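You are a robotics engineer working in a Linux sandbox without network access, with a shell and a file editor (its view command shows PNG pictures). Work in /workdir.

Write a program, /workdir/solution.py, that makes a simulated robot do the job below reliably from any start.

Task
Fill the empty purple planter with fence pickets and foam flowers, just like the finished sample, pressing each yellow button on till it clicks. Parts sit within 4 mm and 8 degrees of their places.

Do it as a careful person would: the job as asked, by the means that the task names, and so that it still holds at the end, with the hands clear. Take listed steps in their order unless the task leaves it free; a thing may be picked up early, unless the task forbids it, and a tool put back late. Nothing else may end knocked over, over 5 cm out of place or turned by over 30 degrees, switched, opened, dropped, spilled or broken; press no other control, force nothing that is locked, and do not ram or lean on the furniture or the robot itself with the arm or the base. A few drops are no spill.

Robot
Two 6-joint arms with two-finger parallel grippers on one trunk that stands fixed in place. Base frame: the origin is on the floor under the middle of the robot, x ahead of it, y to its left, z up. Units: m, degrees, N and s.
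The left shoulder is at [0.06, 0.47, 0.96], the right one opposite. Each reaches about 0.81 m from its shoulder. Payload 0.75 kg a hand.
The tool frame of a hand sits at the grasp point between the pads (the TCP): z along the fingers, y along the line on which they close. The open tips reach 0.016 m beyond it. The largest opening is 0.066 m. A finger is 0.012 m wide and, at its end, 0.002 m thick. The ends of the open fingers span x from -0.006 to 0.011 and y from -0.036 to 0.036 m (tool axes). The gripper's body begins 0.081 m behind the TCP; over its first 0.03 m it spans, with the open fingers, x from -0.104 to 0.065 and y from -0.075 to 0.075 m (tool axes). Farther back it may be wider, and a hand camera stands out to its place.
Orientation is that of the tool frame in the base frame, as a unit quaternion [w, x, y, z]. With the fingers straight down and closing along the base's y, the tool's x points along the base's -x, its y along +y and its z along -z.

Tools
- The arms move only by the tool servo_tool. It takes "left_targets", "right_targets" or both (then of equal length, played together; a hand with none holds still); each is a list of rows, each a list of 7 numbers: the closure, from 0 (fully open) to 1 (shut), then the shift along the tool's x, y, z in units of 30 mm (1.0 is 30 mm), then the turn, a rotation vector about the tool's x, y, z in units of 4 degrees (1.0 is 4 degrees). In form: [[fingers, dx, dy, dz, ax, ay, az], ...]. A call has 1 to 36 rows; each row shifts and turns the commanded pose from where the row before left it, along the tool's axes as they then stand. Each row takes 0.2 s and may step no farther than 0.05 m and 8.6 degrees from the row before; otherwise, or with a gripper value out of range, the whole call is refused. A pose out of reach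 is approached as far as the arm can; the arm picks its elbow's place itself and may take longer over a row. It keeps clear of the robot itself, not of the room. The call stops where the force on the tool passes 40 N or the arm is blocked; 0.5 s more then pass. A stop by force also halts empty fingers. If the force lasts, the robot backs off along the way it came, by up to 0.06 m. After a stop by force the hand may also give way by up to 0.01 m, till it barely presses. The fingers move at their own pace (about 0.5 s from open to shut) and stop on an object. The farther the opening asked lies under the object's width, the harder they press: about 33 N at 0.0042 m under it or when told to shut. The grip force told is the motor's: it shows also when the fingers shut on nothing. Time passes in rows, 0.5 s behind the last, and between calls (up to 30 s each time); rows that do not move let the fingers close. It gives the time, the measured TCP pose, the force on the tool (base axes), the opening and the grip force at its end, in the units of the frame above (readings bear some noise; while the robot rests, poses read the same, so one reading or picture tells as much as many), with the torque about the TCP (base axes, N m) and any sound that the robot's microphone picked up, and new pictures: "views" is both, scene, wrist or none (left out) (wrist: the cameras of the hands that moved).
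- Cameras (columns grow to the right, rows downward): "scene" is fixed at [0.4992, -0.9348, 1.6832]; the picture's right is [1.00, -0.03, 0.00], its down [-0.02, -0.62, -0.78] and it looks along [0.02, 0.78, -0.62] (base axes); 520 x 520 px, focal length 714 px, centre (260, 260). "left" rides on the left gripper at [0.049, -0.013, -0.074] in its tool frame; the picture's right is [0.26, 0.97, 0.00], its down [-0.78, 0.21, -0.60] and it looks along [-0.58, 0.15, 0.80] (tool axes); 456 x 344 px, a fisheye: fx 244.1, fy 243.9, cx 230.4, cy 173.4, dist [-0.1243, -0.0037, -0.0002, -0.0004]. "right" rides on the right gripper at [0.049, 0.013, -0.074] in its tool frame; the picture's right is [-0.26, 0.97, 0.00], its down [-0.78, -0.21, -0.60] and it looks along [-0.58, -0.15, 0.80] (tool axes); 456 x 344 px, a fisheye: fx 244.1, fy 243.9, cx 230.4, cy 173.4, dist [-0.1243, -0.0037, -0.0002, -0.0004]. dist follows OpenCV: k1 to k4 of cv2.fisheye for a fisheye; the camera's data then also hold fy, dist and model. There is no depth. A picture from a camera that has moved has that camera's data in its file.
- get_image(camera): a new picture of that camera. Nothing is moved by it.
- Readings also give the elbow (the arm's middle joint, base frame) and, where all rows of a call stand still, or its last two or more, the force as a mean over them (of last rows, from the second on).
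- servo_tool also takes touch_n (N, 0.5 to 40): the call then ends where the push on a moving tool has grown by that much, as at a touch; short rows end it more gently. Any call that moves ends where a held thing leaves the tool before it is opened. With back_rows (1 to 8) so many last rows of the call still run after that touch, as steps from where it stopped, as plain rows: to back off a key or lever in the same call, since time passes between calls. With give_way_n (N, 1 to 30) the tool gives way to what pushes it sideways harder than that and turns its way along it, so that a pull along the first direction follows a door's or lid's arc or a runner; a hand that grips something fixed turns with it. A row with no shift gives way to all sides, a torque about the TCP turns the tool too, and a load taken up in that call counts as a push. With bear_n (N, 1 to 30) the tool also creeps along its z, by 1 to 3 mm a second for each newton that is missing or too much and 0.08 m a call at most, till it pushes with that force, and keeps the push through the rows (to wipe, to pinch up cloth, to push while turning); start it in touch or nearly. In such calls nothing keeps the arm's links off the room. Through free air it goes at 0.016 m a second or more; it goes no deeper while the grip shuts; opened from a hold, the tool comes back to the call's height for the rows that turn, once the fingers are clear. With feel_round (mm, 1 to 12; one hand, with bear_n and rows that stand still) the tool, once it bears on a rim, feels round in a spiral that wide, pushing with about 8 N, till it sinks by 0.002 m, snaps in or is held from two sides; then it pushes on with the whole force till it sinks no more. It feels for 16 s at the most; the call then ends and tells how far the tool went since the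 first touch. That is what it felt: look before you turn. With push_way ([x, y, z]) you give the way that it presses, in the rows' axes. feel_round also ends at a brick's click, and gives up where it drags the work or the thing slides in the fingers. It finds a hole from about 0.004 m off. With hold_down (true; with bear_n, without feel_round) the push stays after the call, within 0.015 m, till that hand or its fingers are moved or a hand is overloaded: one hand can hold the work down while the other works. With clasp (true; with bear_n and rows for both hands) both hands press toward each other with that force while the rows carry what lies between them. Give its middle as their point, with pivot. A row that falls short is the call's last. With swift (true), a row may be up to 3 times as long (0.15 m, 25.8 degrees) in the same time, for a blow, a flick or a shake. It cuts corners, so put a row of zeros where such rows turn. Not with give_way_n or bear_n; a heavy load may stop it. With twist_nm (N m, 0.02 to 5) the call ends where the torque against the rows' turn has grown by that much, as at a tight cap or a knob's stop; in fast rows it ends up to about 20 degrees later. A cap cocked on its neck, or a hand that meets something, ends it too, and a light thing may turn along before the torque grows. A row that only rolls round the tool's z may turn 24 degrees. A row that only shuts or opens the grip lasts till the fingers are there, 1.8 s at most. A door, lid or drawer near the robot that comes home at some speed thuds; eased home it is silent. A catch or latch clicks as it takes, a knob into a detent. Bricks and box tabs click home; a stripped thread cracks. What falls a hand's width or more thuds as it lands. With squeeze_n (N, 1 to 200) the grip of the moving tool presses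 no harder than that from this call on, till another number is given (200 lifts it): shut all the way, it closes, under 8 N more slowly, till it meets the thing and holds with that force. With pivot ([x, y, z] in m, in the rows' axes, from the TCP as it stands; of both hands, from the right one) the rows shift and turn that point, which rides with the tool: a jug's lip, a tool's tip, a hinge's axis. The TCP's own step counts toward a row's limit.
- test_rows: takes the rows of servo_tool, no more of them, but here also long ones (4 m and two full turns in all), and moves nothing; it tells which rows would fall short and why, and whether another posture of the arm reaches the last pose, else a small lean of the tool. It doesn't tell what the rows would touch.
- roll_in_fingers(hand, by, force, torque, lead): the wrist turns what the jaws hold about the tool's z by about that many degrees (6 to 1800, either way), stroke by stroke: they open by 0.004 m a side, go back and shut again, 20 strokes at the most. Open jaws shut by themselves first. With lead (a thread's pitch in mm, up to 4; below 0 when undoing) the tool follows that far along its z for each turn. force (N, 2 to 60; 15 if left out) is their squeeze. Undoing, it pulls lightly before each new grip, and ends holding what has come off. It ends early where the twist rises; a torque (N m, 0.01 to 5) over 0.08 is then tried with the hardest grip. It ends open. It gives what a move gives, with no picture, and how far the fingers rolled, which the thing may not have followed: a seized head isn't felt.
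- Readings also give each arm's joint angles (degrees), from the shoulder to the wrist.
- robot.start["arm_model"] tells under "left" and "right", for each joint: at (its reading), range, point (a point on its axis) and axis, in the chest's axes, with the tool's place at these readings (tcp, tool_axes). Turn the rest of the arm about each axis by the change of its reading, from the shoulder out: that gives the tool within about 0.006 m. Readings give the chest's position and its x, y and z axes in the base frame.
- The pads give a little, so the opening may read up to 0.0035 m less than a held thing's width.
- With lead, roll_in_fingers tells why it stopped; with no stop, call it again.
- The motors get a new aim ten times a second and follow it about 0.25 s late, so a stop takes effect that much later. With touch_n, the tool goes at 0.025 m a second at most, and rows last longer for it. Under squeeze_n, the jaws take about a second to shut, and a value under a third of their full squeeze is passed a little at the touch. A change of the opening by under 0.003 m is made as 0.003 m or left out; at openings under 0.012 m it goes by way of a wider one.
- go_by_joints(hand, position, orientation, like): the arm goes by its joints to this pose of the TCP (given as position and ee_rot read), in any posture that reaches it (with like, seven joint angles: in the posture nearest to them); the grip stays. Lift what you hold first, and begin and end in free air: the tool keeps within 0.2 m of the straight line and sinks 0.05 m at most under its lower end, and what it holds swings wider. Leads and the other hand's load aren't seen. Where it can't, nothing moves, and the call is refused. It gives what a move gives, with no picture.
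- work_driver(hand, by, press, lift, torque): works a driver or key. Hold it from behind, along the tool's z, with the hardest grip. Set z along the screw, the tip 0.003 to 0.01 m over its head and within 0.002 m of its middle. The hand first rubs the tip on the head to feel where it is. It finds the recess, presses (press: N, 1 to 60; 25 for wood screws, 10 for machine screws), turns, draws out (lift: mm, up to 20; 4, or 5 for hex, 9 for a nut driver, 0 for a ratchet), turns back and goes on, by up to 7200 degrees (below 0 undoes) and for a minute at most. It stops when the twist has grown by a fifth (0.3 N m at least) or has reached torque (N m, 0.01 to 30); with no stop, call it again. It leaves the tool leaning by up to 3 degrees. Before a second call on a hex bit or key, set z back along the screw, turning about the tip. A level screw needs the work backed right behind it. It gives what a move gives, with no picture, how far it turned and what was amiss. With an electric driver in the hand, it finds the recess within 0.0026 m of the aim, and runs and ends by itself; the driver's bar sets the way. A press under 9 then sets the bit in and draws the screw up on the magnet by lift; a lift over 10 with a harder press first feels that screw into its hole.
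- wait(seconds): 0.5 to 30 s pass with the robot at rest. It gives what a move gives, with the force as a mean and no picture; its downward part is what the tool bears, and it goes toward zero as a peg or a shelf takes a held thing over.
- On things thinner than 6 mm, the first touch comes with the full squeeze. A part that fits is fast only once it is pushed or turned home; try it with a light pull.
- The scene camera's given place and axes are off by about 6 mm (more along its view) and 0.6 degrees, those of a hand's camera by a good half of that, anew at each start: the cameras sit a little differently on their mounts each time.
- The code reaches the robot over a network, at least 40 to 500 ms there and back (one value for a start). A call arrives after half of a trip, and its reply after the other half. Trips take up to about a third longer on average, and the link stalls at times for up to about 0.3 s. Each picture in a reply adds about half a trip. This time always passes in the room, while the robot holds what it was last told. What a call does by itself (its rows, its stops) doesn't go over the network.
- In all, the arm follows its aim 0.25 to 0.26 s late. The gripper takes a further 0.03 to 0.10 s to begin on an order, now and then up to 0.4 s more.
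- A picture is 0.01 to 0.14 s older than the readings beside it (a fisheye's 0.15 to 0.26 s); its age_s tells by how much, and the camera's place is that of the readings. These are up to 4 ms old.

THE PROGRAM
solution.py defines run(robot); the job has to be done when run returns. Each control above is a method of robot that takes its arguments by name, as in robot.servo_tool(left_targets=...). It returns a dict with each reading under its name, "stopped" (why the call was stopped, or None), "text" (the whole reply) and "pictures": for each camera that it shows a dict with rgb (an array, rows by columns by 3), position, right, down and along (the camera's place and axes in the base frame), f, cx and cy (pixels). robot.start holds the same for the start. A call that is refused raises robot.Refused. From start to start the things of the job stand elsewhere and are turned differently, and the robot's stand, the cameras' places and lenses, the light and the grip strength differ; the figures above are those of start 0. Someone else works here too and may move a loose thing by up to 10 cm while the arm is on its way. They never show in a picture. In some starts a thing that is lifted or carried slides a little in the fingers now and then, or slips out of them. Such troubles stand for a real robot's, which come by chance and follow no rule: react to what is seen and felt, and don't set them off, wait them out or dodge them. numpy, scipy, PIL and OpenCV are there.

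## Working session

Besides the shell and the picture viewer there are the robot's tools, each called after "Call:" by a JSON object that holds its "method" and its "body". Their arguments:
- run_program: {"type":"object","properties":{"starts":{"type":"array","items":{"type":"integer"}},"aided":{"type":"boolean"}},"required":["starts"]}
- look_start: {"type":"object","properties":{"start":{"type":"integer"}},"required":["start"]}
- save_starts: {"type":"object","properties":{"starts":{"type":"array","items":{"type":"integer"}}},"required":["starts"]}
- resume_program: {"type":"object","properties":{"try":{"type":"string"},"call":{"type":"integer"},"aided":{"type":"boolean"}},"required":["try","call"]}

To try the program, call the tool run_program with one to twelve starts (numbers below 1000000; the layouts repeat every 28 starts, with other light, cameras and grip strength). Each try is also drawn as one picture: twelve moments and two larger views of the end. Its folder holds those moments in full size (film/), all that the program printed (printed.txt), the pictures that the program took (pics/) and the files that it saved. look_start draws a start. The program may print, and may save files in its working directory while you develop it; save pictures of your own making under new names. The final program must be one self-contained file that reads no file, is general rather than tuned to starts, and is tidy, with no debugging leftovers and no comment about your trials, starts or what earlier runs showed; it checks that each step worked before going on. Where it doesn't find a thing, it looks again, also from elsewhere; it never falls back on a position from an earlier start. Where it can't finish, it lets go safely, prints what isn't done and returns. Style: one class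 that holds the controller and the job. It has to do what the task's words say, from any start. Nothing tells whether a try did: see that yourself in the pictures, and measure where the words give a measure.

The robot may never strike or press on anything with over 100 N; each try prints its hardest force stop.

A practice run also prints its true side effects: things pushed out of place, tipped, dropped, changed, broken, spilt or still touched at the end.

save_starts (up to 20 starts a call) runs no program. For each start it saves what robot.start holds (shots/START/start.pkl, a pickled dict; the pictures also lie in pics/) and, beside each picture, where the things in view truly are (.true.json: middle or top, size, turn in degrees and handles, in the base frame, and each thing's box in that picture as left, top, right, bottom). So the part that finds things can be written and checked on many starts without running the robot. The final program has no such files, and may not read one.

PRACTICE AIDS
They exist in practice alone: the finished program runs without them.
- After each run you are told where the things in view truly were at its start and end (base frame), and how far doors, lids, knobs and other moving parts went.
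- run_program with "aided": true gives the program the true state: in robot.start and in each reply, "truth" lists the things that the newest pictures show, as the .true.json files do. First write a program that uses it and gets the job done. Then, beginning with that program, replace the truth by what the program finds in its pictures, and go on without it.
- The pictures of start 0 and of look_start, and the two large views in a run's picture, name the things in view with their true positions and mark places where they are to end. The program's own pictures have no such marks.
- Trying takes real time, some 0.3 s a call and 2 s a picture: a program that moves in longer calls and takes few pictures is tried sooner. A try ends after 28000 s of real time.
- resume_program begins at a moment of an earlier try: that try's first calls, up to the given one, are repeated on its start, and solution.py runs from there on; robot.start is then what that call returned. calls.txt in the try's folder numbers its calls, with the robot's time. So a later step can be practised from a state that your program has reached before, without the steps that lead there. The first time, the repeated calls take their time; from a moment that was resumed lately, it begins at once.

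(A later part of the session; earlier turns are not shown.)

```bash
cd /workdir && sed -n 330,682p src/00_head.py
```

```text
        balls = [(x, y, z, 8) for x, y in petal_centres() for z in np.arange(2, min(TABLE - pose[2, 3], 0), -14)]
    else:
        balls = [(0, 0, 4, 9)]
    balls = np.array(balls, float)
    return np.c_[apply(pose, balls[:, :3]), balls[:, 3]]


def gaps_to_hand(points, opening):
    """About how far points in the tool frame are from the hand."""
    x, y, z = np.moveaxis(points.astype(np.float32), -1, 0)
    back = np.maximum(17.5 - z, 0)
    excess = [abs(x - 3.6 + 0.045 * back) - np.minimum(5.3 + 0.295 * back, 27),
              abs(y) - opening / 2 - np.minimum(1.2 + 0.45 * back, 28), abs(z + 26) - 43.5]
    squares = sum(np.maximum(side, 0) ** 2 for side in excess)
    for low, high in HAND_BOXES:
        excess = [np.maximum(abs(value - middle) - half, 0) for value, middle, half
                  in zip((x, y, z), (low + high) / 2, (high - low) / 2)]
        squares = np.minimum(squares, sum(side ** 2 for side in excess))
    return np.sqrt(squares)


def hand_points(opening):
    """Points on the lower side of the hand, in the tool frame."""
    fingers = [(x, side * (opening / 2 + 1.2 + 0.45 * back), 17.3 - back) for back in (0, 8, 17, 27, 38)
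               for x in (9 + 0.25 * back, -1.5 - 0.34 * back) for side in (-1, 1)]
    return np.vstack([fingers, HAND_CORNERS, [(x, y, -70) for x in (-22, 22) for y in (-38, 38)]])


def gaps_to_rack(points, kind, pose):
    local = apply(invert(pose), points)
    excess = np.concatenate([abs(local[..., :2]) - np.array(RACKS[kind].size[:2]) / 2, local[..., 2:]], -1)
    return np.linalg.norm(np.maximum(excess, 0), axis=-1) + np.minimum(excess.max(-1), 0)


def crowding(gaps):
    return 6 * (np.maximum(12 - gaps, 0) / 10) ** 2 + 20 * np.maximum(2 - gaps, 0)


def posture_cost(joints):
    """How awkward a posture is: a stretched elbow reads forces badly, a straight wrist turns over."""
    angles = np.moveaxis(joints / DEG, -1, 0)
    cost = (4 * (np.maximum(50 - angles[2], 0) / 18) ** 2 + 3 * (np.maximum(angles[1] - 59, 0) / 7) ** 2
            + 1.5 * (np.maximum(38 - angles[4], 0) / 15) ** 2 + 0.5 * (angles[3] / 90) ** 2 + 0.6 * (angles[5] / 150) ** 4)
    return np.where(np.all((joints > JOINT_LOW) & (joints < JOINT_HIGH), -1), cost, np.inf)


def within_reach(hand, pose, pivot):
    """The tool pose, leant toward the shoulder about a point as far as it takes to reach it."""
    axis = unit(np.cross(pivot - SHOULDERS[hand], UP))
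    poses = turned(pose, np.arange(0, 60, 0.5)[:, None] * DEG * axis, pivot)
    joints = joints_for(hand, poses)
    return poses[np.argmax((joints[:, 2] > JOINT_LOW[2]) & (joints[:, 1] < JOINT_HIGH[1]))]


# ---------------------------------------------------------------- pictures

def pixels_of(view, points):
    """The pixels of points given in the camera's frame."""
    radius = np.maximum(np.hypot(points[..., 0], points[..., 1]), 1e-9)
    angle = np.arctan2(radius, points[..., 2])
    if view.dist is None:
        reach = np.tan(np.minimum(angle, 1.4))
    else:
        reach = np.where(angle < 1.4, angle * np.polyval([*view.dist[::-1], 1], angle ** 2), 3)
    return view.centre + view.focal * points[..., :2] * (reach / radius)[..., None]


def project(view, points):
    return pixels_of(view, (points - view.pose[:3, 3]) @ view.pose[:3, :3])


def on_plane(view, pixels, height):
    """Where the rays through these pixels meet a level plane."""
    offsets = (np.asarray(pixels, float) - view.centre) / view.focal
    reach = np.linalg.norm(offsets, axis=-1)
    if view.dist is None:
        angle = np.arctan(reach)
    else:
        table = np.linspace(0, 1.45, 300)
        angle = np.interp(reach, table * np.polyval([*view.dist[::-1], 1], table ** 2), table)
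    rays = np.concatenate([unit(offsets) * np.sin(angle)[..., None], np.cos(angle)[..., None]], -1)
    rays = rays @ view.pose[:3, :3].T
    return view.pose[:3, 3] + rays * ((height - view.pose[2, 3]) / np.minimum(rays[..., 2:], -1e-3))


def in_picture(view, pixels, border=4):
    size = np.array(view.rgb.shape[1::-1])
    inside = np.all((pixels >= border) & (pixels < size - 1 - border), -1)
    if view.dist is not None:
        inside &= np.linalg.norm(pixels - view.centre, axis=-1) < 222 - border
    return inside


def sample(image, pixels):
    """Interpolated picture values at an array of pixels."""
    flat = pixels.reshape(-1, 2).astype(np.float32)
    padded = np.resize(flat, (-(-len(flat) // 1000) * 1000, 2)).reshape(-1, 1000, 2)
    values = cv2.remap(image, padded, None, cv2.INTER_LINEAR, borderMode=cv2.BORDER_REPLICATE)
    return values.reshape(-1, *image.shape[2:])[:len(flat)].reshape(pixels.shape[:-1] + image.shape[2:])


def likeness(rgb, colour):
    """How well colours (0 to 255) belong to a class, from 0 to 1."""
    hsv = cv2.cvtColor(rgb.reshape(-1, 1, 3).astype(np.float32) / 255, cv2.COLOR_RGB2HSV).reshape(rgb.shape)
    hues, saturations, values = COLOURS[colour]
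    middle = np.mean(hues)
    hue = (hsv[..., 0] - middle + 180) % 360 - 180 + middle
    score = 1
    for value, (low, high), soft in ((hue, hues, 8), (hsv[..., 1], saturations, 0.08), (hsv[..., 2], values, 0.08)):
        if high - low < 360:
            score = score * np.clip(0.5 + np.minimum(value - low, high - value) / soft, 0, 1)
    return (score * (1 - likeness(rgb, "lavender")) if colour == "white" else score).astype(np.float32)


def colour_map(view, colour):
    if colour not in view.maps:
        view.maps[colour] = likeness(cv2.GaussianBlur(view.rgb, (0, 0), 0.6), colour)
    return view.maps[colour]


def walk(view, corners, spacing):
    """Points about evenly spaced in the picture along a closed outline, with their directions."""
    steps = np.roll(corners, -1, 0) - corners
    pixels = project(view, corners)
    lengths = np.minimum(np.linalg.norm(np.roll(pixels, -1, 0) - pixels, axis=1), 500) + 1e-6
    ends = np.cumsum(lengths)
    count = max(int(ends[-1] / spacing), 6)
    marks = (np.arange(count) + 0.5) * ends[-1] / count
    side = np.searchsorted(ends, marks)
    share = 1 - (ends[side] - marks) / lengths[side]
    return corners[side] + share[:, None] * steps[side], unit(steps[side])


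def silhouettes(view, pieces):
    """The outlines of convex pieces as the camera sees them, clockwise in the picture."""
    outlines = []
    for corners in pieces:
        rays = unit(corners - view.pose[:3, 3])
        ahead = unit(rays.mean(0))
        right = unit(np.cross(ahead, (0.31, 0.83, 0.47)))
        flat = rays @ np.c_[right, np.cross(ahead, right)] / np.maximum(rays @ ahead, 0.05)[:, None]
        outlines.append(corners[cv2.convexHull(flat.astype(np.float32), returnPoints=False)[:, 0]])
    return outlines


def covered(view, outline, points, margin):
    """Which points are seen within a convex outline that is widened by an angle."""
    rays = outline - view.pose[:3, 3]
    inward = unit(np.cross(rays, np.roll(rays, -1, 0)))
    return np.all(unit(points - view.pose[:3, 3]) @ inward.T > -margin, 1)


def finger_pieces(opening):
    corners = np.vstack([FINGER_TIP, FINGER_FAR, FINGER_NEAR, FINGER_ROOT]) + (0, opening / 2, 0)
    return [corners, corners * (1, -1, 1)]


def finger_edges(opening):
    """Points and directions along those edges of the fingers that the hand's camera sees sharply."""
    points, directions = [], []
    for side in (-1, 1):
        near_tip, far_tip, far, near = finger_pieces(opening)[0][:4] * (1, side, 1)
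        for start, end, count in ((near_tip, far_tip, 4), (far_tip, far, 12), (near, near_tip, 10)):
            points.append(start + np.linspace(0.15, 0.85, count)[:, None] * (end - start))
            directions.append(np.tile(-side * unit(end - start), (count, 1)))
    return np.vstack(points), np.vstack(directions)


def at_foot(view, pose, points, directions):
    """Which points of a stick's outline lie across the end of its foot."""
    pixels, normals = edge_normals(view, points, directions)
    outward = unit(project(view, points - pose[:3, 2]) - pixels)
    return (apply(invert(pose), points)[:, 2] < 0.1) & (np.sum(outward * normals, 1) > 0.7)


def is_plain(view, foot, higher):
    """Whether a picket's colour runs down to the pixel of its foot without a step, at which it would truly end."""
    line = foot + np.outer(np.arange(2.5, np.clip(np.linalg.norm(higher - foot), 8, 26)), unit(higher - foot))
    colours = sum(sample(view.rgb, line + (side, 0)) for side in (-1, 0, 1)) / 3
    steps = (colours[4:] + colours[3:-1] - colours[1:-3] - colours[:-4]) / 2
    return np.linalg.norm(steps - 0.6 * steps.mean(1, keepdims=True), axis=1).max() < 17


def edge_points(view, kind, pose, sunk=0, spacing=3.0):
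    """Points and directions along a thing's edges; its own colour lies to their right.

    A stick may be sunk into a rack by some millimetres, a blossom between the fingers that squash it."""
    if kind == "fingers":
        points, directions = finger_edges(view.opening)
        return apply(pose, points), directions @ pose[:3, :3].T
    pieces = [piece[piece[:, 2] == 0] if kind in RACKS else piece for piece in pieces_of(kind, sunk)]
    outlines = [] if kind in BLOSSOMS else silhouettes(view, [apply(pose, piece) for piece in pieces])
    scale = (1 - sunk / BLOSSOM_WIDTH * (kind in BLOSSOMS), 1, 1)
    found = [walk(view, apply(pose, marking * scale), spacing) for marking in markings_of(kind)]
    for outline in outlines:
        points, directions = walk(view, outline, spacing / 3)
        free = np.arange(len(points)) % 3 == 0
        if kind in STICKS and not sunk:  # the short end of the foot tells much
            free |= at_foot(view, pose, points, directions)
        for other in outlines:
            if other is not outline:
                free &= ~covered(view, other, points, 0.003)
        if sunk:  # the rim of a hole is no edge of the stick in it
            free &= apply(invert(pose), points)[:, 2] > sunk + 0.5
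        if kind in RACKS:  # the two edges of a narrow side face can't be told apart
            pixels, normals = edge_normals(view, points, directions)
            side = np.sum((project(view, points - RACKS[kind].size[2] * UP) - pixels) * normals, 1)
            free &= (side < 0.5) | (side > 8)
        found.append((points[free], directions[free]))
    return [np.vstack(column) for column in zip(*found)]


def edge_normals(view, points, directions):
    """The pixels of edge points and the outward normals there."""
    pixels = project(view, points)
    along = unit(project(view, points + 0.1 * directions) - pixels)
    return pixels, along[:, ::-1] * (1, -1)


def find_edges(view, pixels, normals, kind, reach, faded):
    """The offsets along the normals at which the colour ends, and whether such an edge was seen.

    At the faded points a stick may look grey, as it mirrors what it stands on, and a rack white with glare."""
    offsets = np.arange(-reach - 3, reach + 3.01, 0.5)
    line = pixels[:, None] + offsets[:, None] * normals[:, None]
    across = normals[:, None, ::-1] * (0.8, -0.8)
    profile = sum(sample(view.rgb, line + side * across) for side in (-1, 0, 1)) / 3
    slope = np.linalg.norm(gaussian_filter1d(profile, 1.4, axis=1, order=1, mode="nearest"), axis=2)
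    gain = np.clip(175 / (profile.max((1, 2), keepdims=True) + 1), 1, 2 if kind in PARTS else 1)  # for shadows
    own, brightness = likeness(profile * gain, colour_of(kind)), profile.sum(2) + 1
    if faded.any():
        own = np.maximum(own, faded[:, None] * likeness(profile, "glare" if kind in RACKS else "dull"))
    inside, outside = np.maximum(own[:, :-12], own[:, 3:-9]), np.minimum(own[:, 12:], own[:, 9:-3])
    if kind in RACKS or kind in BLOSSOMS:  # a top ends at its darker side faces as well
        outside = outside * np.minimum(brightness[:, 10:-2] / brightness[:, 2:-10], 1) ** 4
    before, here, after = slope[:, 5:-7], slope[:, 6:-6], slope[:, 7:-5]
    score = np.sqrt(here) * inside * (1 - 0.7 * outside) * (here >= before) * (here >= after) * (here > 2.5)
    best = np.argmax(score * np.exp(-0.5 * (offsets[6:-6] / (1.2 * reach)) ** 2), 1)
    before, here, after, score = (value[np.arange(len(best)), best] for value in (before, here, after, score))
    fine = 0.25 * (before - after) / np.minimum(before - 2 * here + after, -1e-6)
    return offsets[6:-6][best] + np.clip(fine, -0.25, 0.25), score > 0.7


def colour_of(kind):
    return "dark" if kind == "fingers" else RACKS[kind].colour if kind in RACKS else PARTS[kind][1]


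def hidden(view, points, screens):
    """Which points lie behind one of the screens, which are the outlines of other things."""
    found = np.zeros(len(points), bool)
    distances = np.linalg.norm(points - view.pose[:3, 3], axis=1)
    for outline in screens:
        behind = distances > np.linalg.norm(outline - view.pose[:3, 3], axis=1).min()
        behind &= points[:, 2] < outline[:, 2].max() - 0.5
        if behind.any():
            found |= behind & covered(view, outline, points, 2 / view.focal[0])
    return found


def best_shift(view, kind, pose, shifts, screens=(), sunk=0):
    """Shifts a thing so that its edges lie best on its colour's borders.

    The score is the mean contrast there; the weight grows with the length of the edges in view."""
    points, directions = edge_points(view, kind, pose, sunk, spacing=4.0)
    every = 1 + len(points) // 150
    points, directions = points[::every], directions[::every]
    if not len(points):
        return Record(pose=pose, score=0.0, weight=0)
    _, normals = edge_normals(view, points, directions)
    pixels = project(view, points + shifts[:, None])
    image, reach = colour_map(view, colour_of(kind)), 2.0 if view.camera in HANDS else 1.4
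    contrast = sample(image, pixels - reach * normals) - sample(image, pixels + reach * normals)
    counted = in_picture(view, pixels) & ~hidden(view, points, screens)
    scores = np.sum(contrast * counted, 1) / (0.8 * counted.sum(1) + 0.2 * len(points))
    best = np.argmax(scores - 1e-3 * np.linalg.norm(shifts, axis=1))
    return Record(pose=shifted(pose, shifts[best]), score=scores[best], weight=every * counted[best].sum())


@lru_cache(50)
def grid(*spans, step):
    """Shifts that fill a box with these half widths."""
    return np.array(list(product(*[np.arange(-(span // step), span // step + 1) * step for span in spans])), float)


def fit_edges(view, kind, pose, prior, screens=(), sunk=0, reaches=(5, 3, 2), expected=None):
    """Lays a thing's edges on those in the picture; prior is the covariance of the expected pose."""
    expected = pose if expected is None else expected
    stiffness = np.linalg.inv(prior)
    result = Record(pose=pose, information=np.zeros((6, 6)), count=0, share=0.0, foot=0.0)
    for reach in reaches:
        points, directions = edge_points(view, kind, pose, sunk, 1.5 if kind == "pin" else 3.0)
        pixels, normals = edge_normals(view, points, directions)
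        free = in_picture(view, pixels) & ~hidden(view, points, screens)
        free &= np.maximum(*sample(view.rgb, pixels + 3 * normals * [[[1]], [[-1]]]).max(2)) > 32  # not in the dark
        if free.sum() < 6:
            break
        local, pixels, normals = apply(invert(pose), points[free]), pixels[free], normals[free]
        foot = at_foot(view, pose, points[free], directions[free])
        faded = local[:, 2] < sunk + FADING.get(kind, -np.inf)
        offsets, seen = find_edges(view, pixels, normals, kind, reach, faded)
        targets = pixels + offsets[:, None] * normals
        for scale in (reach, reach * 0.6, reach * 0.45):
            points = apply(pose, local)
            pixels = project(view, points)
            errors = np.sum((targets - pixels) * normals, 1)
            slopes = np.sum((project(view, points + 0.01 * np.eye(3)[:, None]) - pixels) * normals, 2).T / 0.01
            jacobian = np.c_[slopes, np.cross(points - pose[:3, 3], slopes)]
            weighted = jacobian.T * seen / (1 + (errors / scale) ** 2) ** 2 / 0.7 ** 2
            information = weighted @ jacobian
            step = np.linalg.solve(information + stiffness, weighted @ errors - stiffness @ twist_between(expected, pose))
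            pose = nudged(pose, step)
        matched = seen & (abs(errors) < 1.0)
        result = Record(pose=pose, information=information, count=len(local), share=matched.mean(),
                        foot=matched[foot].sum() / max(foot.sum(), 3))
        result.dbg = (targets, seen, matched, errors)  #DBG
        if result.foot and kind in PICKETS:
            result.foot *= is_plain(view, pixels[foot].mean(0), project(view, apply(pose, 45 * UP)))
    return result


def plan_view(views, screens, colour, height):
    """Points that cover the work area at a height, and how much of a colour the views show there."""
    x, y = np.meshgrid(np.arange(*WORK_AREA[0], MAP_STEP), np.arange(*WORK_AREA[1], MAP_STEP), indexing="ij")
    points = np.c_[x.ravel(), y.ravel(), np.full(x.size, height)]
    total, weights = np.zeros(x.size, np.float32), np.zeros(x.size, np.float32)
    for view, outlines in zip(views, screens):
        pixels, blocked = project(view, points), np.zeros(view.rgb.shape[:2], np.float32)
        for outline in outlines:
            cv2.fillPoly(blocked, [np.int32(project(view, walk(view, outline, 4)[0]))], 1)
        rays = view.pose[:3, 3] - points
        distances = np.linalg.norm(rays, axis=1)
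        weight = np.minimum(view.focal[0] / distances * (np.maximum(rays[:, 2], 0) / distances) ** 1.5, 1) ** 2
        weight *= in_picture(view, pixels) * (1 - sample(blocked, pixels))
        total += weight * sample(colour_map(view, colour), pixels)
        weights += weight
    return points, (total / (weights + 0.005)).reshape(x.shape)


def sightings(views, screens, kind, least):
    """Yields x, y, yaw and score of patches that have a thing's colour and outline, the best first."""
    if kind in RACKS:
        length, width, height = RACKS[kind].size
        core, margin, strictness = (length / 2 - 8, width / 2 - 8, 5), 11, 0.7
    elif kind in STICKS:
        height, radius = 4, 7 if kind in PICKETS else 3
        core, margin, strictness = (PARTS[kind][0] / 2 - radius - 3, 0, radius), 6.5, 1.5
    else:
        height, core, margin, strictness = 7, (0, 0, 17 if kind in BLOSSOMS else 6), 9, 1.5
    points, image = plan_view(views, screens, colour_of(kind), TABLE + height)
    half = (np.hypot(*core[:2]) + core[2] + margin + 8) // MAP_STEP
    offsets = np.meshgrid(*[np.arange(-half, half + 1) * MAP_STEP] * 2, indexing="ij")
    yaws, responses = np.arange(0, np.pi, 6 * DEG if core[0] else np.pi), []
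    for yaw in yaws:
```

```bash
cd /workdir && cat src/30_see.py
```

```text
    # ------------------------------------------------------------ seeing

    def picture(self, camera, needed=None):
        """A new view from a camera at rest, calibrated on the racks that it shows."""
        reply = self.robot.get_image(camera=camera)
        self.log.append(dict(self.log[-1] if self.log else self.robot.start, **reply))  #DBG
        view = self.make_view(camera, reply["pictures"][camera])
        self.register(view, needed)
        self.log[-1].update(view_pose=view.pose, camera=camera, state=self.state.copy(), racks=[(r.kind, self.pose_of(r), 0) for r in self.racks.values()], parts=[(p.kind, self.pose_of(p), p.sunk) for p in self.parts if p.pose is not None], fits=[])  #DBG
        return view

    def register(self, view, needed=None):
        """Tracks the racks in a view; one that is needed or in plain sight is searched if it has gone."""
        self.place_camera(view)
        if "planter" in self.racks:
            self.balance(view)
        for name, rack in sorted(self.racks.items(), key=lambda item: (item[0] != "planter", item[1] is not needed)):
            if name in view.tracked:
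                continue
            self.last_fit = None  #DBG
            found = self.track(view, rack)
            if self.last_fit is not None:  #DBG
                self.say("  track", len(self.log) - 1, view.camera, name, found, self.last_fit.share, self.last_fit.count, getattr(self.last_fit, "chi", ""), getattr(self.last_fit, "surprise", np.zeros(6)) * np.r_[1, 1, 1, [1 / DEG] * 3])  #DBG
            middle = project(view, self.pose_of(rack)[:3, 3])
            if found is False and (rack is needed or in_picture(view, middle, 30)):
                found = self.refind(view, rack)
            view.tracked[name] = found

    def look_at(self, hand, point, turn=0.0, needed=None, height=235):
        """A view of a point from well above, with the hand turned that many degrees off the arm's line."""
        heading = np.arctan2(*(point - SHOULDERS[hand])[1::-1]) + turn * DEG
        rotation = tool_rotation(heading, 0)
        pose = frame(rotation, (*(point + 25 * rotation[:, 0])[:2], TABLE + height))
        self.travel(hand, self.ascent(hand, within_reach(hand, pose, point))[-1])
        return self.picture(hand, needed)

    def discover(self, name, views, searched):
        """Adds a rack from the best fit in the searched views and tracks it in all views."""
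        if name in self.racks:
            return
        rack = Record(name=name, kind="holder" if name == "holder" else "planter", place=self.PLACE[name])
        found = []
        for view in searched:
            self.place_camera(view)
            for fit in self.rack_candidates(view, rack):
                if fit.share > (0.85 if name == "planter" else 0.45 if name == "sample" else 0.55):
                    if name == "planter" or (self.blooms if name == "sample" else self.sprouts)(view, fit.pose):
                        found.append((fit, view))
        found.sort(key=lambda pair: (pair[1].camera not in HANDS, -(pair[0].share - 0.4) * np.sqrt(pair[0].count)))
        self.say("discover", name, *["%s %.2f/%d (%d,%d,%d,%d)" % (v.camera, f.share, f.count, *f.pose[:3, 3], yaw_of(f.pose) / DEG) for f, v in found[:5]])  #DBG
        for fit, view in found[:3]:
            if self.adopt(view, rack, fit):
                self.racks[name], view.tracked[name] = rack, True
                for other in views[::-1]:
                    self.register(other)
                return

    @staticmethod
    def blooms(view, pose):
        """Whether a planter at that pose has flowers."""
        shape = RACKS["planter"]
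        heads = [(x, shape.hole_y, length - shape.hole_depth - 7) for x in HOLE_X for length, _ in STEMS.values()]
        pixels = project(view, apply(pose, np.array(heads)[:, None] + ring(14, 0)))
        shares = [sample(colour_map(view, colour), pixels).mean(1).max() for _, colour in BLOSSOMS.values()]
        return np.median(shares) > 0.35

    @staticmethod
    def sprouts(view, pose):
        """Whether a holder at that pose has stems."""
        shafts = apply(pose, np.array([[(x, RACKS["holder"].hole_y, z) for z in range(10, 40, 5)] for x in HOLE_X]))
        green = cv2.dilate(colour_map(view, "green"), np.ones((7, 7)))
        return np.median(sample(green, project(view, shafts)).mean(1)) > 0.5

    def evidence(self, views, kind, pose, sunk=0):
        """How much of the outline of a part at about that pose these views bear out."""
        total = 0.0
        for view in views:
            found = best_shift(view, kind, pose, grid(3, 3, 0, step=1.5), view.fingers, sunk)
            total += (found.score - 0.25) * found.weight
        return total

    def add_part(self, kind, spot, sample=False):
        part = Record(kind=kind, carrier=spot.carrier, x=spot.x, pose=spot.pose, sunk=spot.sunk, sample=sample,
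                      failures=[], searches=0, last_seen=None)
        self.parts.append(part)
        return part

    def read_sticks(self, views, rack):
        """The kinds and spots of the pickets and stems that stand in a rack, from left to right."""
        found, sticks = {}, []
        for kinds, row, leans in ((2 * list(PICKETS), SLOT_X, (0, -4, 4)), (list(STEMS), HOLE_X, (0,))):
            for kind, x, lean in product(set(kinds), row, leans):
                spot = self.station(rack, x)
                spot.pose = turned(spot.pose, np.array([lean * DEG, 0, 0]), spot.pose[:3, 3] + spot.sunk / 2 * UP)
                score = self.evidence(views, kind, self.spot_pose(spot), spot.sunk)
                if score > found.get((kind, x), (-np.inf,))[0]:
                    found[kind, x] = score, spot
            order = max(permutations(kinds), key=lambda order: sum(found[key][0] for key in zip(order, row)))
            sticks += [(kind, found[kind, x][1]) for kind, x in zip(order, row)]
        self.say("sticks", rack.name, *["%s%d:%d" % (k[0] + k.split()[1][0], x, v[0]) for (k, x), v in found.items()])  #DBG
        return sticks

    def read_sample(self, views):
        """Sets the goals after the sample."""
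        sample = self.racks["sample"]
        flowers = {}
        for x, stem, blossom in product(HOLE_X, STEMS, BLOSSOMS):
            pose = self.spot_pose(self.station(sample, x)) @ flat_pose(0, 0, PARTS[stem][0] - PIN, 0)
            flowers[x, stem, blossom] = pose, self.evidence(views, blossom, pose)
        stems, blossoms = max(product(permutations(STEMS), permutations(BLOSSOMS)),
                              key=lambda pair: sum(flowers[key][1] for key in zip(HOLE_X, *pair)))
        self.goals = [self.goal(kind, spot.x) for kind, spot in self.read_sticks(views, sample) if kind in PICKETS]
        for x, stem, blossom in zip(HOLE_X, stems, blossoms):
            yaw = max(np.arange(-30, 30, 5) * DEG,
                      key=lambda yaw: self.evidence(views, blossom, flowers[x, stem, blossom][0] @ frame(about(2, yaw))))
            self.say("flower", x, stem, blossom, flowers[x, stem, blossom][1], yaw / DEG, sorted(int(v[1]) for k, v in flowers.items() if k[0] == x)[-2])  #DBG
            self.goals.append(self.goal(stem, x))
            self.goals.append(self.goal(blossom, x, stem, yaw, self.goals[-1]))
            self.goals.append(self.goal("button", x, stem, 0, self.goals[-1]))
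        for goal in self.goals:
            self.add_part(goal.kind, Record(**{**vars(goal), "carrier": sample}), sample=True)

    def find_on_table(self, views, kind, count, least=0.3):
        """Spots at which parts of a kind lie that are not yet accounted for, the likeliest first."""
        for view in views:
            self.place_camera(view)
        screens = [self.screens(view, racks=True) for view in views]
        spots = []
        for x, y, yaw, score in sightings(views, screens, kind, least):
            self.say("table", kind, x, y, score)  #DBG
            outside = 0 if self.area is None else -cv2.pointPolygonTest(self.area, (x, y), True)
            way = min(np.linalg.norm(shoulder[:2] - (x, y)) for shoulder in SHOULDERS.values())
            if score < least + np.clip(outside - 20, 0, 55) / 110 or way > 725:  # the clutter beyond may look alike
                continue
            if any(ghost == kind and np.linalg.norm(place - (x, y)) < 14 for ghost, place in self.ghosts):
                continue
            yaws = np.arange(0, 60, 10) * DEG if kind in BLOSSOMS else (yaw, yaw + np.pi) if kind in STICKS else (0,)
            pose = max((lying_pose(kind, x, y, yaw) for yaw in yaws), key=lambda pose: self.evidence(views, kind, pose))
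            spots.append(Record(carrier=None, x=None, pose=pose, sunk=0))
            if len(spots) == count:
                break
        return spots

    def tour(self, views, shift=0):
        """Adds views of the whole work area from both hands and from the fixed camera."""
        stops = {"right": ((-160, 0), (60, 20), (-40, -35)), "left": ((80, 0), (130, 40), (330, 0), (450, -30))}
        for hand in ("right", "left"):
            for y, turn in stops[hand]:
                views.append(self.look_at(hand, np.array([400.0 + shift, y + shift, TABLE + 30]), turn + shift))
                self.calibrate_mount(views[-1])
                self.discover("planter", views, views[-1:])
        self.travel("left", PARKING["left"])
        views.append(self.picture("scene"))
        return views

    def find_rack(self, hand, rack):
        """Looks for a rack that has gone out of sight, from ever farther places."""
        middle = self.pose_of(rack)[:3, 3]
        for shift, turn in (((0, 0), 0), ((0, 0), 45), ((-60, 70), 0), ((-60, -70), 0), ((70, 0), -30)):
            if self.look_at(hand, middle + (*shift, 0), turn, rack, 265).tracked[rack.name]:
                return
        self.travel(hand, PARKING[hand])
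        if not self.picture("scene", rack).tracked[rack.name]:
            raise Setback("the %s can't be seen" % rack.name)

    def search(self, part):
        """Looks for a lost part around where it was last seen, and then everywhere."""
        if part.searches == 0 and part.last_seen is not None:
            point, hand = part.last_seen * (1, 1, 0) + TABLE * UP, HANDS[int(part.last_seen[1] < 0)]
            views = [self.look_at(hand, point + (x, y, 0), turn) for x, y, turn in ((0, 40, 35), (0, -40, -35), (-60, 0, 0))]
        else:
            views = self.tour([], (0, 35, -35)[part.searches % 3])
            self.ghosts = self.ghosts if part.searches < 2 else []
        part.searches += 1
        spots = self.find_on_table(views, part.kind, 3)
        spots += [goal for goal in self.goals if goal.kind == part.kind and goal.part is None
                  and (goal.below.part if goal.below else self.is_free(goal))]
        spots += [spot for spot in self.relay_spots(part.kind) if spot.carrier is not None and self.is_free(spot)]
        best = 0
        for spot in spots:
            trial = Record(**{**vars(spot), "kind": part.kind})
            score = sum(self.locate(view, trial) or 0 for view in views)
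            way = 0 if part.last_seen is None else np.linalg.norm((self.pose_of(trial)[:3, 3] - part.last_seen)[:2])
            self.say("search", part.kind, self.pose_of(trial)[:3, 3], score, way)  #DBG
            if score > 9 and score * np.exp(-way / 250) > best:
                best, found, pose = score * np.exp(-way / 250), spot, self.pose_of(trial)
        if best:
            self.book(part, found, pose)
            part.searches = 0
            if part.kind == "button" and found.carrier is not None:  # it has only fallen onto the pin
                found.part = None

    def survey(self):
        """Finds the racks, what stands in them and what lies on the table."""
        for hand in HANDS:
            self.calibrate_mount(self.make_view(hand, self.robot.start["pictures"][hand]))
        for shift in (0, 35, -35):
            views = self.tour([], shift)
            for name in self.PLACE if "planter" in self.racks else ():
                self.discover(name, views, views)
            for name in ("sample", "holder") if len(self.racks) == 3 else ():
                middle = self.pose_of(self.racks[name])[:3, 3]
                views += [self.look_at(HANDS[int(middle[1] < 0)], middle, turn, self.racks[name]) for turn in (25, -15)]
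                if name == "holder" and not any(self.sprouts(view, self.pose_of(self.racks[name])) for view in views[-2:]):
                    del self.racks[name]
            if len(self.racks) == 3:
                break
        else:
            raise Setback("the planter, the sample or the holder can't be found")
        for view in views:
            self.place_camera(view)
        self.read_sample(views)
        for kind, spot in self.read_sticks(views, self.racks["holder"]):
            self.add_part(kind, spot)
        for kind, count in [(blossom, 1) for blossom in BLOSSOMS] + [("button", 3)]:
            spots = self.find_on_table(views, kind, count)
            for spot in spots + [Record(carrier=None, x=None, pose=None, sunk=0)] * (count - len(spots)):
                self.add_part(kind, spot)
        places = [self.pose_of(part)[:2, 3] for part in self.parts if part.pose is not None]
        self.area = cv2.convexHull(np.float32(places))
```

```bash
cd /workdir && cat src/50_skills.py
```

```text
    # ------------------------------------------------------------ finding a part closely

    def part_prior(self, view, part):
        """The covariance of a part's pose as seen in a view, and poses to start a search from."""
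        pose = self.pose_of(part)
        origin, axes = pose[:3, 3], pose[:3, :3]
        if part.carrier in HANDS:  # it may have slid or swung between the pads
            tool = self.tool(part.carrier)
            pad = apply(tool, self.arms[part.carrier].grasp.pad)
            prior = spread((1.5, 0.35, 1.5), 0.1 if part.kind == "button" else (1.2, 4, 2), tool[:3, :3], origin - pad)
            shifts = grid(6, 1, 6, step=1) @ tool[:3, :3].T
            if part.kind == "button":  # it is too small to tell its distance by its size
                ray = unit(origin - view.pose[:3, 3])
                shifts = shifts[abs(shifts @ ray) < 0.5]
                prior[:3, :3] = np.linalg.inv(np.linalg.inv(prior[:3, :3]) + 15 * np.outer(ray, ray))
            swings = np.r_[-60:-20:4, -20:20:2, 20:61:4] if part.kind in STICKS else np.zeros(1)
            starts = turned(pose, swings[:, None] * DEG * tool[:3, 1], pad)
            if part.kind in STICKS and not self.arms[part.carrier].sighted:  # nor need it be quite square to them
                side = np.cross(axes[:, 2], tool[:3, 1])
                starts = [*starts, *(turned(start, lean * DEG * side, pad) for start in starts[16:25] for lean in (-2, 2))]
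            return prior, starts, shifts
        if part.carrier is None:
            yaws = np.arange(-30, 30, 10) if part.kind in BLOSSOMS else np.arange(-12, 13, 4) if part.kind in STICKS else [0]
            middle = apply(pose, PARTS[part.kind][0] / 2 * UP)
            return (spread((8, 8, 1.2), (0.7, 0.7, 12), lever=origin - middle),
                    turned(pose, np.array(yaws)[:, None] * DEG * UP, middle), grid(21, 21, 0, step=1.5))
        rack = self.rack_of(part)
        jacobian = self.sensitivity(view, rack)[1]
        lever = np.block([[np.eye(3), np.cross(np.eye(3), origin - self.pose_of(rack)[:3, 3]).T], [0 * axes, np.eye(3)]])
        doubt = lever @ jacobian @ self.cov @ jacobian.T @ lever.T
        if not part.sunk:  # on a stem
            return spread((1.5, 1.5, 1.2), (3, 3, 10)) + doubt, [pose], grid(6, 6, 0, step=1)
        mouth = apply(pose, 0.7 * part.sunk * UP)
        leans = grid(12, 0, 0, step=1.5) if part.kind in PICKETS else grid(6, 6, 0, step=2)
        starts = turned(pose, leans * DEG @ axes.T, mouth)
        return spread((0.5, 0.5, 0.5), (2.5, 2.5, 2), lever=origin - mouth) + doubt, starts, grid(2, 2, 0, step=1)

    def locate(self, view, part):
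        """Refines a part's pose from a view. Returns how well it is seen: 0 if not, None if the view can't tell."""
        self.place_camera(view)
        prior, starts, shifts = self.part_prior(view, part)
        expected, screens = self.pose_of(part), self.screens(view, part)
        fits = [fit_edges(view, part.kind, expected, prior, screens, part.sunk, (4, 3, 2, 2))]
        if part.carrier in HANDS:  # most likely it hasn't moved in the fingers
            tightness = 150 if self.arms[part.carrier].sighted else 7
            fits.insert(0, fit_edges(view, part.kind, expected, prior / tightness, screens, part.sunk, (3, 2, 2)))
        found = max((best_shift(view, part.kind, start, shifts, screens, part.sunk) for start in starts),
                    key=lambda found: found.score - 0.002 * np.linalg.norm(found.pose[:3, 3] - expected[:3, 3]))
        fits.append(fit_edges(view, part.kind, found.pose, prior, screens, part.sunk, (4, 3, 2, 2), expected))
        most = max(fit.count for fit in fits)
        squareness = view.tool[:3, 1] * (part.carrier in HANDS) / (5 * DEG)  # the pads keep a part square to them
        merits = [fit.share * fit.count / (most + 1) + 0.3 * fit.foot - (fit.pose[:3, 2] @ squareness) ** 2 for fit in fits]
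        least = 0.35 if part.carrier in HANDS else 0.42 if part.kind == "button" else 0.5 if is_upright(expected) else 0.58
        fit = next((fit for fit, merit in zip(fits, merits) if merit > max(merits) - 0.1 and fit.share >= least), None)
        if fit and part.carrier in HANDS and part.kind in STICKS and not part.sunk:
            slip = np.linalg.norm(fit.pose[:3, 3] - expected[:3, 3]) > (1 if self.arms[part.carrier].sighted else 5)
            fit = None if slip and fit.foot < 0.5 and fit.share < 0.75 else fit  # too little to go by
        self.log[-1].setdefault("fits", []).append(fit or fits[0])  #DBG
        self.say("  locate", len(self.log) - 1, part.kind, "held" if part.carrier in HANDS else "", *["%s%.2f/%d/%.1f" % ("*" * (f is fit), f.share, f.count, f.foot) for f in fits], twist_between(self.pose_of(part), (fit or fits[0]).pose) * np.r_[1, 1, 1, [1 / DEG] * 3])  #DBG
        if fit is None or fit.count < 8:
            return None if fits[0].count < 8 else 0
        self.set_pose(part, fit.pose, part.carrier)
        if part.carrier in HANDS:
            self.arms[part.carrier].sighted |= fit.foot > 0.5 or part.kind not in STICKS
        return fit.count * (fit.share - 0.3)

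    def lose(self, part):
        """Gives up the belief in where a part is, and in what rides on it. Returns the setback."""
        self.say("LOST", part.kind)  #DBG
        for rider in [other for other in self.parts if other.carrier is part]:
            self.lose(rider)
        part.last_seen = self.pose_of(part)[:3, 3]
        if part.carrier in HANDS:
            self.arms[part.carrier].held = None
        for goal in self.goals:
            if goal.part is part:
                goal.part = None
        part.carrier, part.x, part.pose, part.sunk = None, None, None, 0
        return Setback("the %s is not where it should be" % part.kind)

    def check_hold(self, hand, view=None):
        """Makes sure that a hand still holds its part, and finds how it holds it."""
        arm = self.arms[hand]
        if arm.held is None:
            return
        if arm.held.kind in BLOSSOMS:
            arm.held.sunk = int(np.clip(BLOSSOM_WIDTH - arm.opening, 0, 12))
        seen = self.locate(view or self.picture(hand), arm.held)
        if arm.opening < 1.5 and (not seen or arm.grasp.width > 5):
            raise self.lose(arm.held)

    def is_there(self, hand, part):
        """Whether a part is where it is believed to be, as seen from up to three sides."""
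        return any(self.locate(self.look_at(hand, self.pose_of(part)[:3, 3], turn, self.rack_of(part)), part)
                   for turn in (0, 45, -45))

    def rack_of(self, thing):
        while thing is not None and thing not in HANDS and getattr(thing, "kind", None) not in RACKS:
            thing = thing.carrier
        return thing

    def observe(self, hand, spot, held=True):
        """A picture that shows the rack under a spot, the held part and how they lie to each other."""
        rack, play = self.rack_of(spot), self.PLAY[hand]
        self.cov[play, play] += np.diag(0.5 * self.PLAY_SPREAD ** 2)
        if rack is not None:
            self.loosen(rack, 0.15, 0.08)
        view = self.picture(hand, rack)
        if held:
            self.check_hold(hand, view)
        if rack is not None and view.tracked[rack.name] is False:
            self.say("NOTE rack not tracked")  #DBG
        return view

    def sight_rack(self, hand, spot, pose):
        """Goes to the tool pose that a function gives and makes sure of the rack under a spot."""
        rack = self.rack_of(spot)
        for _ in range(3):
            aim = pose()
            self.travel(hand, aim)
            view = self.observe(hand, spot)
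            if rack is not None and not view.tracked[rack.name]:
                self.find_rack(hand, rack)
            if np.linalg.norm(twist_between(aim, pose())[:2]) < 25:
                return view
        raise Setback("the %s keeps moving" % rack.name)

    def lookout(self, hand, goal, point):
        """A pose at the safe height over a tool pose, drawn back till the camera sees a point."""
        pose = self.ascent(hand, goal)[-1]
        x, _, z = apply(invert(pose), point) - self.arms[hand].mount[:3, 3]
        level = np.linalg.norm(pose[:2, 0])
        back = np.clip((x + 0.12 * z) / max(level - 0.12 * abs(pose[2, 0]), 0.4), 0, 120)
        return shifted(pose, back * unit(pose[:3, 0] * (1, 1, 0)))

    # ------------------------------------------------------------ picking up

    def pick(self, move):
        part, hand, arm = move.part, move.hand, self.arms[move.hand]
        part.pose = part.pose @ move.spin
        planned = self.pose_of(part)
        touch = apply(move.grasp.pose, move.grasp.pad)

        def aim():
            return within_reach(hand, self.pose_of(part) @ move.grasp.pose, apply(self.pose_of(part), touch))

        def sight(view):
            found = self.locate(view, part)
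            moved = twist_between(planned, self.pose_of(part))
            if np.linalg.norm(moved[:2]) > 14 or abs(moved[5]) > 12 * DEG:
                raise Setback("the %s has moved" % part.kind, False)
            return found

        self.grip(hand, move.grasp.opening)
        seen = sight(self.sight_rack(hand, part, lambda: self.lookout(hand, aim(), apply(self.pose_of(part), touch))))
        rise = bulk_of(part.kind, self.pose_of(part))[:, 2].max() + 20 - self.lowest_point(hand, aim())[2]
        if seen != 0 or part.sunk:
            self.travel(hand, shifted(aim(), rise * UP))
            closer = sight(self.observe(hand, part))
            seen = seen if closer is None else closer
        if not seen and not part.sunk:  # in a rack the fingers will tell
            self.ghosts.append((part.kind, apply(planned, PARTS[part.kind][0] / 2 * UP)[:2]))
            raise self.lose(part)
        self.require(self.glide(hand, shifted(aim(), rise * UP)))
        self.settle(hand, move.grasp.pad, apply(self.pose_of(part), touch) + rise * UP, 1.2, 3)
        self.require(self.glide(hand, shifted(aim(), 3 * UP), step=8, still=1))
        sight(self.observe(hand, part))
        miss = self.settle(hand, move.grasp.pad, apply(self.pose_of(part), touch), 0.9, 8, slack=1)
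        self.say("  at grasp", miss)  #DBG
        if miss > 4:
            raise Setback("the fingers don't get to the %s" % part.kind)
        self.grip(hand, 0, squeeze_n=6 if part.kind in BLOSSOMS else 200)
        self.say("  opening", arm.opening)  #DBG
        self.take(hand, part, move.grasp)

    def take(self, hand, part, grasp):
        """Books a part as held, centred between the pads, and lifts it clear."""
        arm, pose, depth = self.arms[hand], self.pose_of(part), part.sunk
        touch = apply(grasp.pose, grasp.pad)
        between = apply(invert(self.tool(hand)) @ pose, touch) * (1, 0, 1)
        arm.held, arm.grasp, arm.sighted = part, grasp, False
        part.carrier, part.x, part.sunk = hand, None, 0
        part.pose = frame(grasp.pose[:3, :3].T, between - grasp.pose[:3, :3].T @ touch)
        if depth:  # straight along the hole
            self.glide(hand, shifted(self.tool(hand), (depth + 4) * unit(pose[:3, 2] + UP)), step=4)
        self.glide(hand, shifted(self.tool(hand), 26 * UP), step=8, still=1)
        self.check_hold(hand)

    # ------------------------------------------------------------ putting down

    def holding_pose(self, hand, spot, spin):
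        """The tool pose that brings the held part to a spot, if need be with a slight lean."""
        pose = self.spot_pose(spot) @ spin
        return within_reach(hand, pose @ invert(self.arms[hand].held.pose), pose[:3, 3])

    def best_spins(self, hand, spots):
        """For each spot the cost and the turn of the held part that suits the arm best."""
        arm, obstacles = self.arms[hand], self.obstacles()
        option = Record(**{**vars(arm.grasp), "pose": invert(arm.held.pose)})
        present = np.array([not hasattr(thing, "below") for thing in obstacles.things])
        for spot in spots:
            rating = self.rate_spot(arm.held.kind, spot, obstacles, [option], False, spare_reach=-4)
            costs = self.spot_costs(rating, present, least_gap=-2.8)[HANDS.index(hand), 0]
            self.say("  spin", np.argmin(costs), costs.min())  #DBG
            yield costs.min(), spins_of(arm.held.kind)[np.argmin(costs)]

    def probe(self, hand, point, mouth, depth, firm, leeway=0.3):
        """Steps a point of the tool down through a mouth till it is at that depth, stalls or clicks.

        Just above the mouth it goes on only within the leeway of its way; only below it does it push firmly.
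        Returns how deep the point has come."""
        arm, arc, clicks = self.arms[hand], self.arc(hand, point), self.clicks
        give = np.sum((mouth - SHOULDERS[hand])[:2] ** 2) / SHOULDER_STIFFNESS  # mm per newton
        force, patience, middle = 0.0, 10, arm.middle
        for _ in range(45):
            here = apply(self.tool(hand), point)
            height, stalled = here[2] - mouth[2], force * give > 1.5
            if height < -depth or self.clicks > clicks:
                break
            if max(force, arm.force[2] - 4) > firm if height < -1.2 else force * max(give, 0.8) > 5 + max(height, 0):
                break
            off = np.linalg.norm(self.metric(hand, point, 0) @ (here - mouth))
            if patience and not stalled and 0.9 < height < 4.5 and off > leeway:
                patience, step = patience - 1, 0
                reply = self.inch(hand, point, mouth + max(height, 2.5) * arc, 0.2)
            else:
                step = max(2, 3.5 * give) if stalled and height < -1.2 else 2 if height > -5 else 3
                beside = (arc - UP) * (max(height, 0) - step if stalled else max(height - step, -0.5))
                reply = self.inch(hand, point, mouth + (height - step) * UP + beside, 0.45)
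            gained = here[2] - apply(self.tool(hand), point)[2]
            if step:
                force = max(step - gained, 0) / give + force * (gained < min(step / 2, 1.2))
            middle = arm.middle if force < 1 and height > 0 else middle
            self.say("   probe", apply(self.tool(hand), point) - mouth, "off %.2f step %.1f force %.1f" % (np.linalg.norm(self.metric(hand, point, 0) @ (apply(self.tool(hand), point) - mouth)), step, force), arm.force)  #DBG
            if reply["stopped"]:
                break
        arm.middle = middle
        return mouth[2] - apply(self.tool(hand), point)[2]

    def holds_still(self, hand, view, sunk):
        """Whether the held stick, with its foot in a hole, has neither slid nor swung between the pads."""
        arm, part = self.arms[hand], self.arms[hand].held
        before, part.sunk = part.pose, sunk
        self.check_hold(hand, view)
        change, part.sunk = invert(before) @ part.pose, 0
        pad = apply(invert(before), arm.grasp.pad)
        self.say("   still", (apply(change, pad) - pad)[2], np.arccos(min(change[2, 2], 1)) / DEG)  #DBG
        if (apply(change, pad) - pad)[2] > 3 or change[2, 2] < np.cos(12 * DEG):
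            return False
        part.pose = before
        return True

    def seat(self, hand, spot, spin):
        """Sets the held stick into a hole or slot, feeling for it where sight isn't enough."""
        arm = self.arms[hand]
        part, camera = arm.held, arm.mount[:3, 3]
        farther = 0.0  # how much farther from the camera the foot is than it seems; a touch tells

        def mouth():
            return apply(self.spot_pose(spot), spot.sunk * UP)

        def foot():
            return part.pose[:3, 3] + farther * unit(part.pose[:3, 3] - camera)

        def over(height):
            return shifted(self.holding_pose(hand, spot, spin), (spot.sunk + height) * UP)

        self.travel(hand, over(24))
        self.observe(hand, spot)
        for attempt in range(24):
            if attempt % 7 == 6:  # a fresh look, against another background
                self.travel(hand, self.lookout(hand, over(24), mouth()))
                arm.sighted, farther = False, farther / 2
                self.observe(hand, spot)
            self.approach(hand, over(20))
            self.observe(hand, spot)
            ahead = unit(self.tool(hand)[:3, 0] * (1, 1, 0))
            offset = np.sqrt(max(attempt - 2, 0)) * (0.4 * np.cos(2.4 * attempt) * ahead + 0.22 * np.sin(2.4 * attempt) * np.cross(UP, ahead))
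            miss = self.settle(hand, foot(), mouth() + offset + 6 * self.arc(hand, foot()), 0.9, 4)
            self.observe(hand, spot, held=False)
            self.say("  attempt", attempt, miss, farther, offset)  #DBG
            if miss > 4:
                continue
            firm = min(11 + attempt / 4, 15)  # a harder push slides it between the pads
            entered = self.probe(hand, foot(), mouth() + offset, 7, firm) > 7 and arm.force[2] < firm + 1
            view = self.observe(hand, spot, held=False)
            entered = entered and self.holds_still(hand, view, 7)
            off = apply(self.tool(hand), foot()) - mouth()
            self.say("   contact", entered, off, off @ ahead, off @ np.cross(UP, ahead))  #DBG
            if entered and np.linalg.norm(off[:2]) < 7:
                if self.probe(hand, foot(), mouth() + 0.5 * off * (1, 1, 0), spot.sunk - 5, 19) > 10:
                    return
            elif not entered:  # a stall lower than expected may also be a jam in the hole
                sight = self.tool(hand)[:3, :3] @ unit(foot() - camera)
                farther = np.clip(farther - np.clip(0.8 * off[2], -1.5 if attempt < 2 else -0.7, 2.5) / sight[2], -5, 5)
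            rise = mouth()[2] + 6 - self.pose_of(part)[2, 3]
            self.glide(hand, shifted(self.tool(hand), rise * UP), step=4, learn=False)
        raise Setback("the %s doesn't go in" % part.kind)

    def let_go(self, hand, spot):
        """Opens the hand, books its part as being at a spot, and rises clear of it."""
        arm, part = self.arms[hand], self.arms[hand].held
        spins = self.spot_pose(spot) @ spins_of(part.kind)
        nearest = spins[np.argmax(np.einsum("nij,ij->n", spins[:, :3, :3], self.pose_of(part)[:3, :3]))]
        self.relax(hand)
        arm.held = None
        self.grip(hand, arm.grasp.opening)
        self.book(part, spot, nearest)
        self.rise_from(hand, part)

    def book(self, part, spot, pose):
        """Notes that a part is at a spot; on a flower it rides with the stem."""
        part.x, part.sunk = spot.x, spot.sunk
        self.set_pose(part, pose, self.stem_under(spot) or spot.carrier)
        if hasattr(spot, "below"):
            spot.part = part

    @staticmethod
    def stem_under(spot):
        below = getattr(spot, "below", None)
        return below and (below.below or below).part

    def rise_from(self, hand, part):
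        tool = self.tool(hand)
        rise = bulk_of(part.kind, self.pose_of(part))[:, 2].max() + 22 - self.lowest_point(hand, tool)[2]
        self.glide(hand, shifted(tool, rise * UP), step=7, still=1)

    def locate_pin(self, view, stem, blossom):
        """Refines how a stem leans from the pin in its blossom's eye."""
        if not self.locate(view, blossom):
            return False
        crown = self.pose_of(blossom)
        eye = frame(self.pose_of(stem)[:3, :3], apply(crown, PARTS[blossom.kind][0] * UP))
        fit = fit_edges(view, "pin", eye, spread((0.8, 0.8, 0.2), 0.5), self.screens(view, stem, blossom), reaches=(3, 2, 2))
        self.log[-1].setdefault("fits", []).append(fit)  #DBG
        self.say("  pin", fit.share, fit.count, fit.pose[:3, 3] - eye[:3, 3], eye[:3, 3] - apply(self.pose_of(stem), (PARTS[stem.kind][0] - 7) * UP))  #DBG
        pin, pose = (fit.pose if fit.share > 0.4 else eye)[:3, 3], self.pose_of(stem)
        mouth = apply(pose, 0.5 * stem.sunk * UP)
        self.set_pose(stem, turned(pose, np.cross(pose[:3, 2], unit(pin - mouth)), mouth), stem.carrier)
        self.set_pose(blossom, crown, stem)
        return fit.count > 0

    def thread(self, hand, goal, spin):
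        """Lowers the held blossom onto its stem's pin, or presses the held button on till it clicks."""
        part, stem, clicks = self.arms[hand].held, self.stem_under(goal), self.clicks

        def tip():
            return apply(self.pose_of(stem), PARTS[stem.kind][0] * UP)

        def over(height):
            tool = self.holding_pose(hand, goal, spin)
            return shifted(tool, tip() + height * UP - apply(tool, part.pose[:3, 3]))

        for attempt, offset in enumerate([(0, 0), (0, 0), (1.4, 0), (-1.4, 0), (0, 1.2), (0, -1.2), (2.4, 0), (-2.4, 0)]):
            for pose in self.pin_lookouts(hand, over, tip()):
                self.travel(hand, pose)
                view = self.observe(hand, goal)
                if self.locate_pin(view, stem, goal.below.part) if part.kind == "button" else self.locate(view, stem):
                    break
            else:
                if not self.is_there(hand, goal.below.part):
                    raise self.lose(goal.below.part)
            self.travel(hand, over(11))
            self.observe(hand, goal)
            base, shift = part.pose[:3, 3], self.tool(hand)[:3, :2] * [[1], [1], [0]] @ offset
            miss = self.settle(hand, base, tip() + shift + 6 * self.arc(hand, base), 0.9, 4)
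            self.observe(hand, goal)
            self.say("  attempt", attempt, miss)  #DBG
            if miss > 4:
                continue
            depth = self.probe(hand, base, tip() + shift, 4, 12, leeway=0.4)
            self.say("   contact", self.pose_of(part)[:3, 3] - tip())  #DBG
            if depth > 2.5:  # on the pin: the rest of the way sets the stem upright
                upright = self.spot_pose(goal)[:3, 3] * (1, 1, 0) + tip() * UP
                if part.kind in BLOSSOMS and self.probe(hand, base, upright, PIN - 3, 10) > 7:
                    return
                if part.kind == "button":
                    if self.clicks == clicks:
                        self.probe(hand, base, upright, 9.5 + attempt / 2, 32)
                    if self.clicks > clicks:
                        self.relax(hand)
                        self.observe(hand, goal)
                        seat = self.spot_pose(goal)[:3, 3] * (1, 1, 0) + self.pose_of(part)[:3, 3] * UP
                        miss = self.settle(hand, part.pose[:3, 3], seat, 1.0, 4, slack=0.5)
                        self.say("  upright", miss)  #DBG
                        return
            self.glide(hand, shifted(self.tool(hand), (depth + 8) * UP), step=4, still=1, learn=False)
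        raise Setback("the %s doesn't go on" % part.kind)

    def pin_lookouts(self, hand, over, tip):
        """Tool poses from which the camera sees a pin past the held part."""
        part, camera = self.arms[hand].held, self.arms[hand].mount[:3, 3]
        if part.kind == "button":
            yield over(22)
        start = self.ascent(hand, over(30))[-1]
        level = unit(start[:3, 0] * (1, 1, 0))
        for height, back in product((0, 20, 45), (0, -15, -30, 30, 50, 70)):
            pose = shifted(start, back * level + height * UP)
            view = Record(pose=pose @ self.arms[hand].mount)
            outline, = silhouettes(view, [apply(pose @ part.pose, np.vstack(pieces_of(part.kind)))])
            x, _, z = apply(invert(pose), tip - 20 * UP) - camera
            if (x < 0.03 * z and np.isfinite(posture_cost(joints_for(hand, pose)))
                    and not covered(view, outline, tip - np.outer((0, PIN), UP), 0.035).any()):
                yield pose

    def place(self, hand, spot):
        """Puts the held part at a spot and checks that it stays there."""
        part = self.arms[hand].held

        def spin():
            (cost, turn), = self.best_spins(hand, [spot])
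            if not np.isfinite(cost):
                raise Setback("the hand has no room", False)
            return turn

        self.sight_rack(hand, spot, lambda: self.lookout(hand, self.holding_pose(hand, spot, spin()),
                                                         apply(self.spot_pose(spot), spot.sunk * UP)))
        (self.lay_down if spot.carrier is None else self.seat if spot.sunk else self.thread)(hand, spot, spin())
        self.let_go(hand, spot)
        if not self.locate(self.observe(hand, spot), part) and not (part.kind == "button" and spot.carrier):
            if not self.is_there(hand, part):
                raise self.lose(part)

    def lay_down(self, hand, spot, spin):
        self.travel(hand, shifted(self.holding_pose(hand, spot, spin), 12 * UP))
        self.observe(hand, spot)
        self.glide(hand, shifted(self.holding_pose(hand, spot, spin), 1.5 * UP), step=4, still=1)

    def stow(self, hand):
        """Puts a part that can't go to its goal wherever there is room for it."""
        kind = self.arms[hand].held.kind
        spots = [spot for spot in self.relay_spots(kind) if self.is_free(spot)]
        costs = [cost + 12 * (spot.carrier is None) for spot, (cost, _) in zip(spots, self.best_spins(hand, spots))]
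        for index in np.argsort(costs)[:3]:
            try:
                return self.place(hand, spots[index])
            except Setback:
                if self.arms[hand].held is None:
                    return
        self.set_free(hand)

    def set_free(self, hand):
        """Lowers whatever a hand holds onto a free patch of the table and lets go of it there."""
        arm, options = self.arms[hand], []
        middle = apply(arm.held.pose, PARTS[arm.held.kind][0] / 2 * UP)
        for patch, tilt in product(self.free_patches(70) or self.free_patches(10), (-25, 0, 20, 35)):
            point = np.r_[patch, TABLE + 2]
            pose = frame(tool_rotation(np.arctan2(*(point - SHOULDERS[hand])[1::-1]), tilt * DEG))
            pose = shifted(pose, point - self.lowest_point(hand, pose))
            options.append((posture_cost(joints_for(hand, pose)) + apply(pose, middle)[2] / 4, pose))
        self.travel(hand, min(options, key=lambda option: option[0])[1])
        self.grip(hand, arm.grasp.opening)
        self.lose(arm.held)
```

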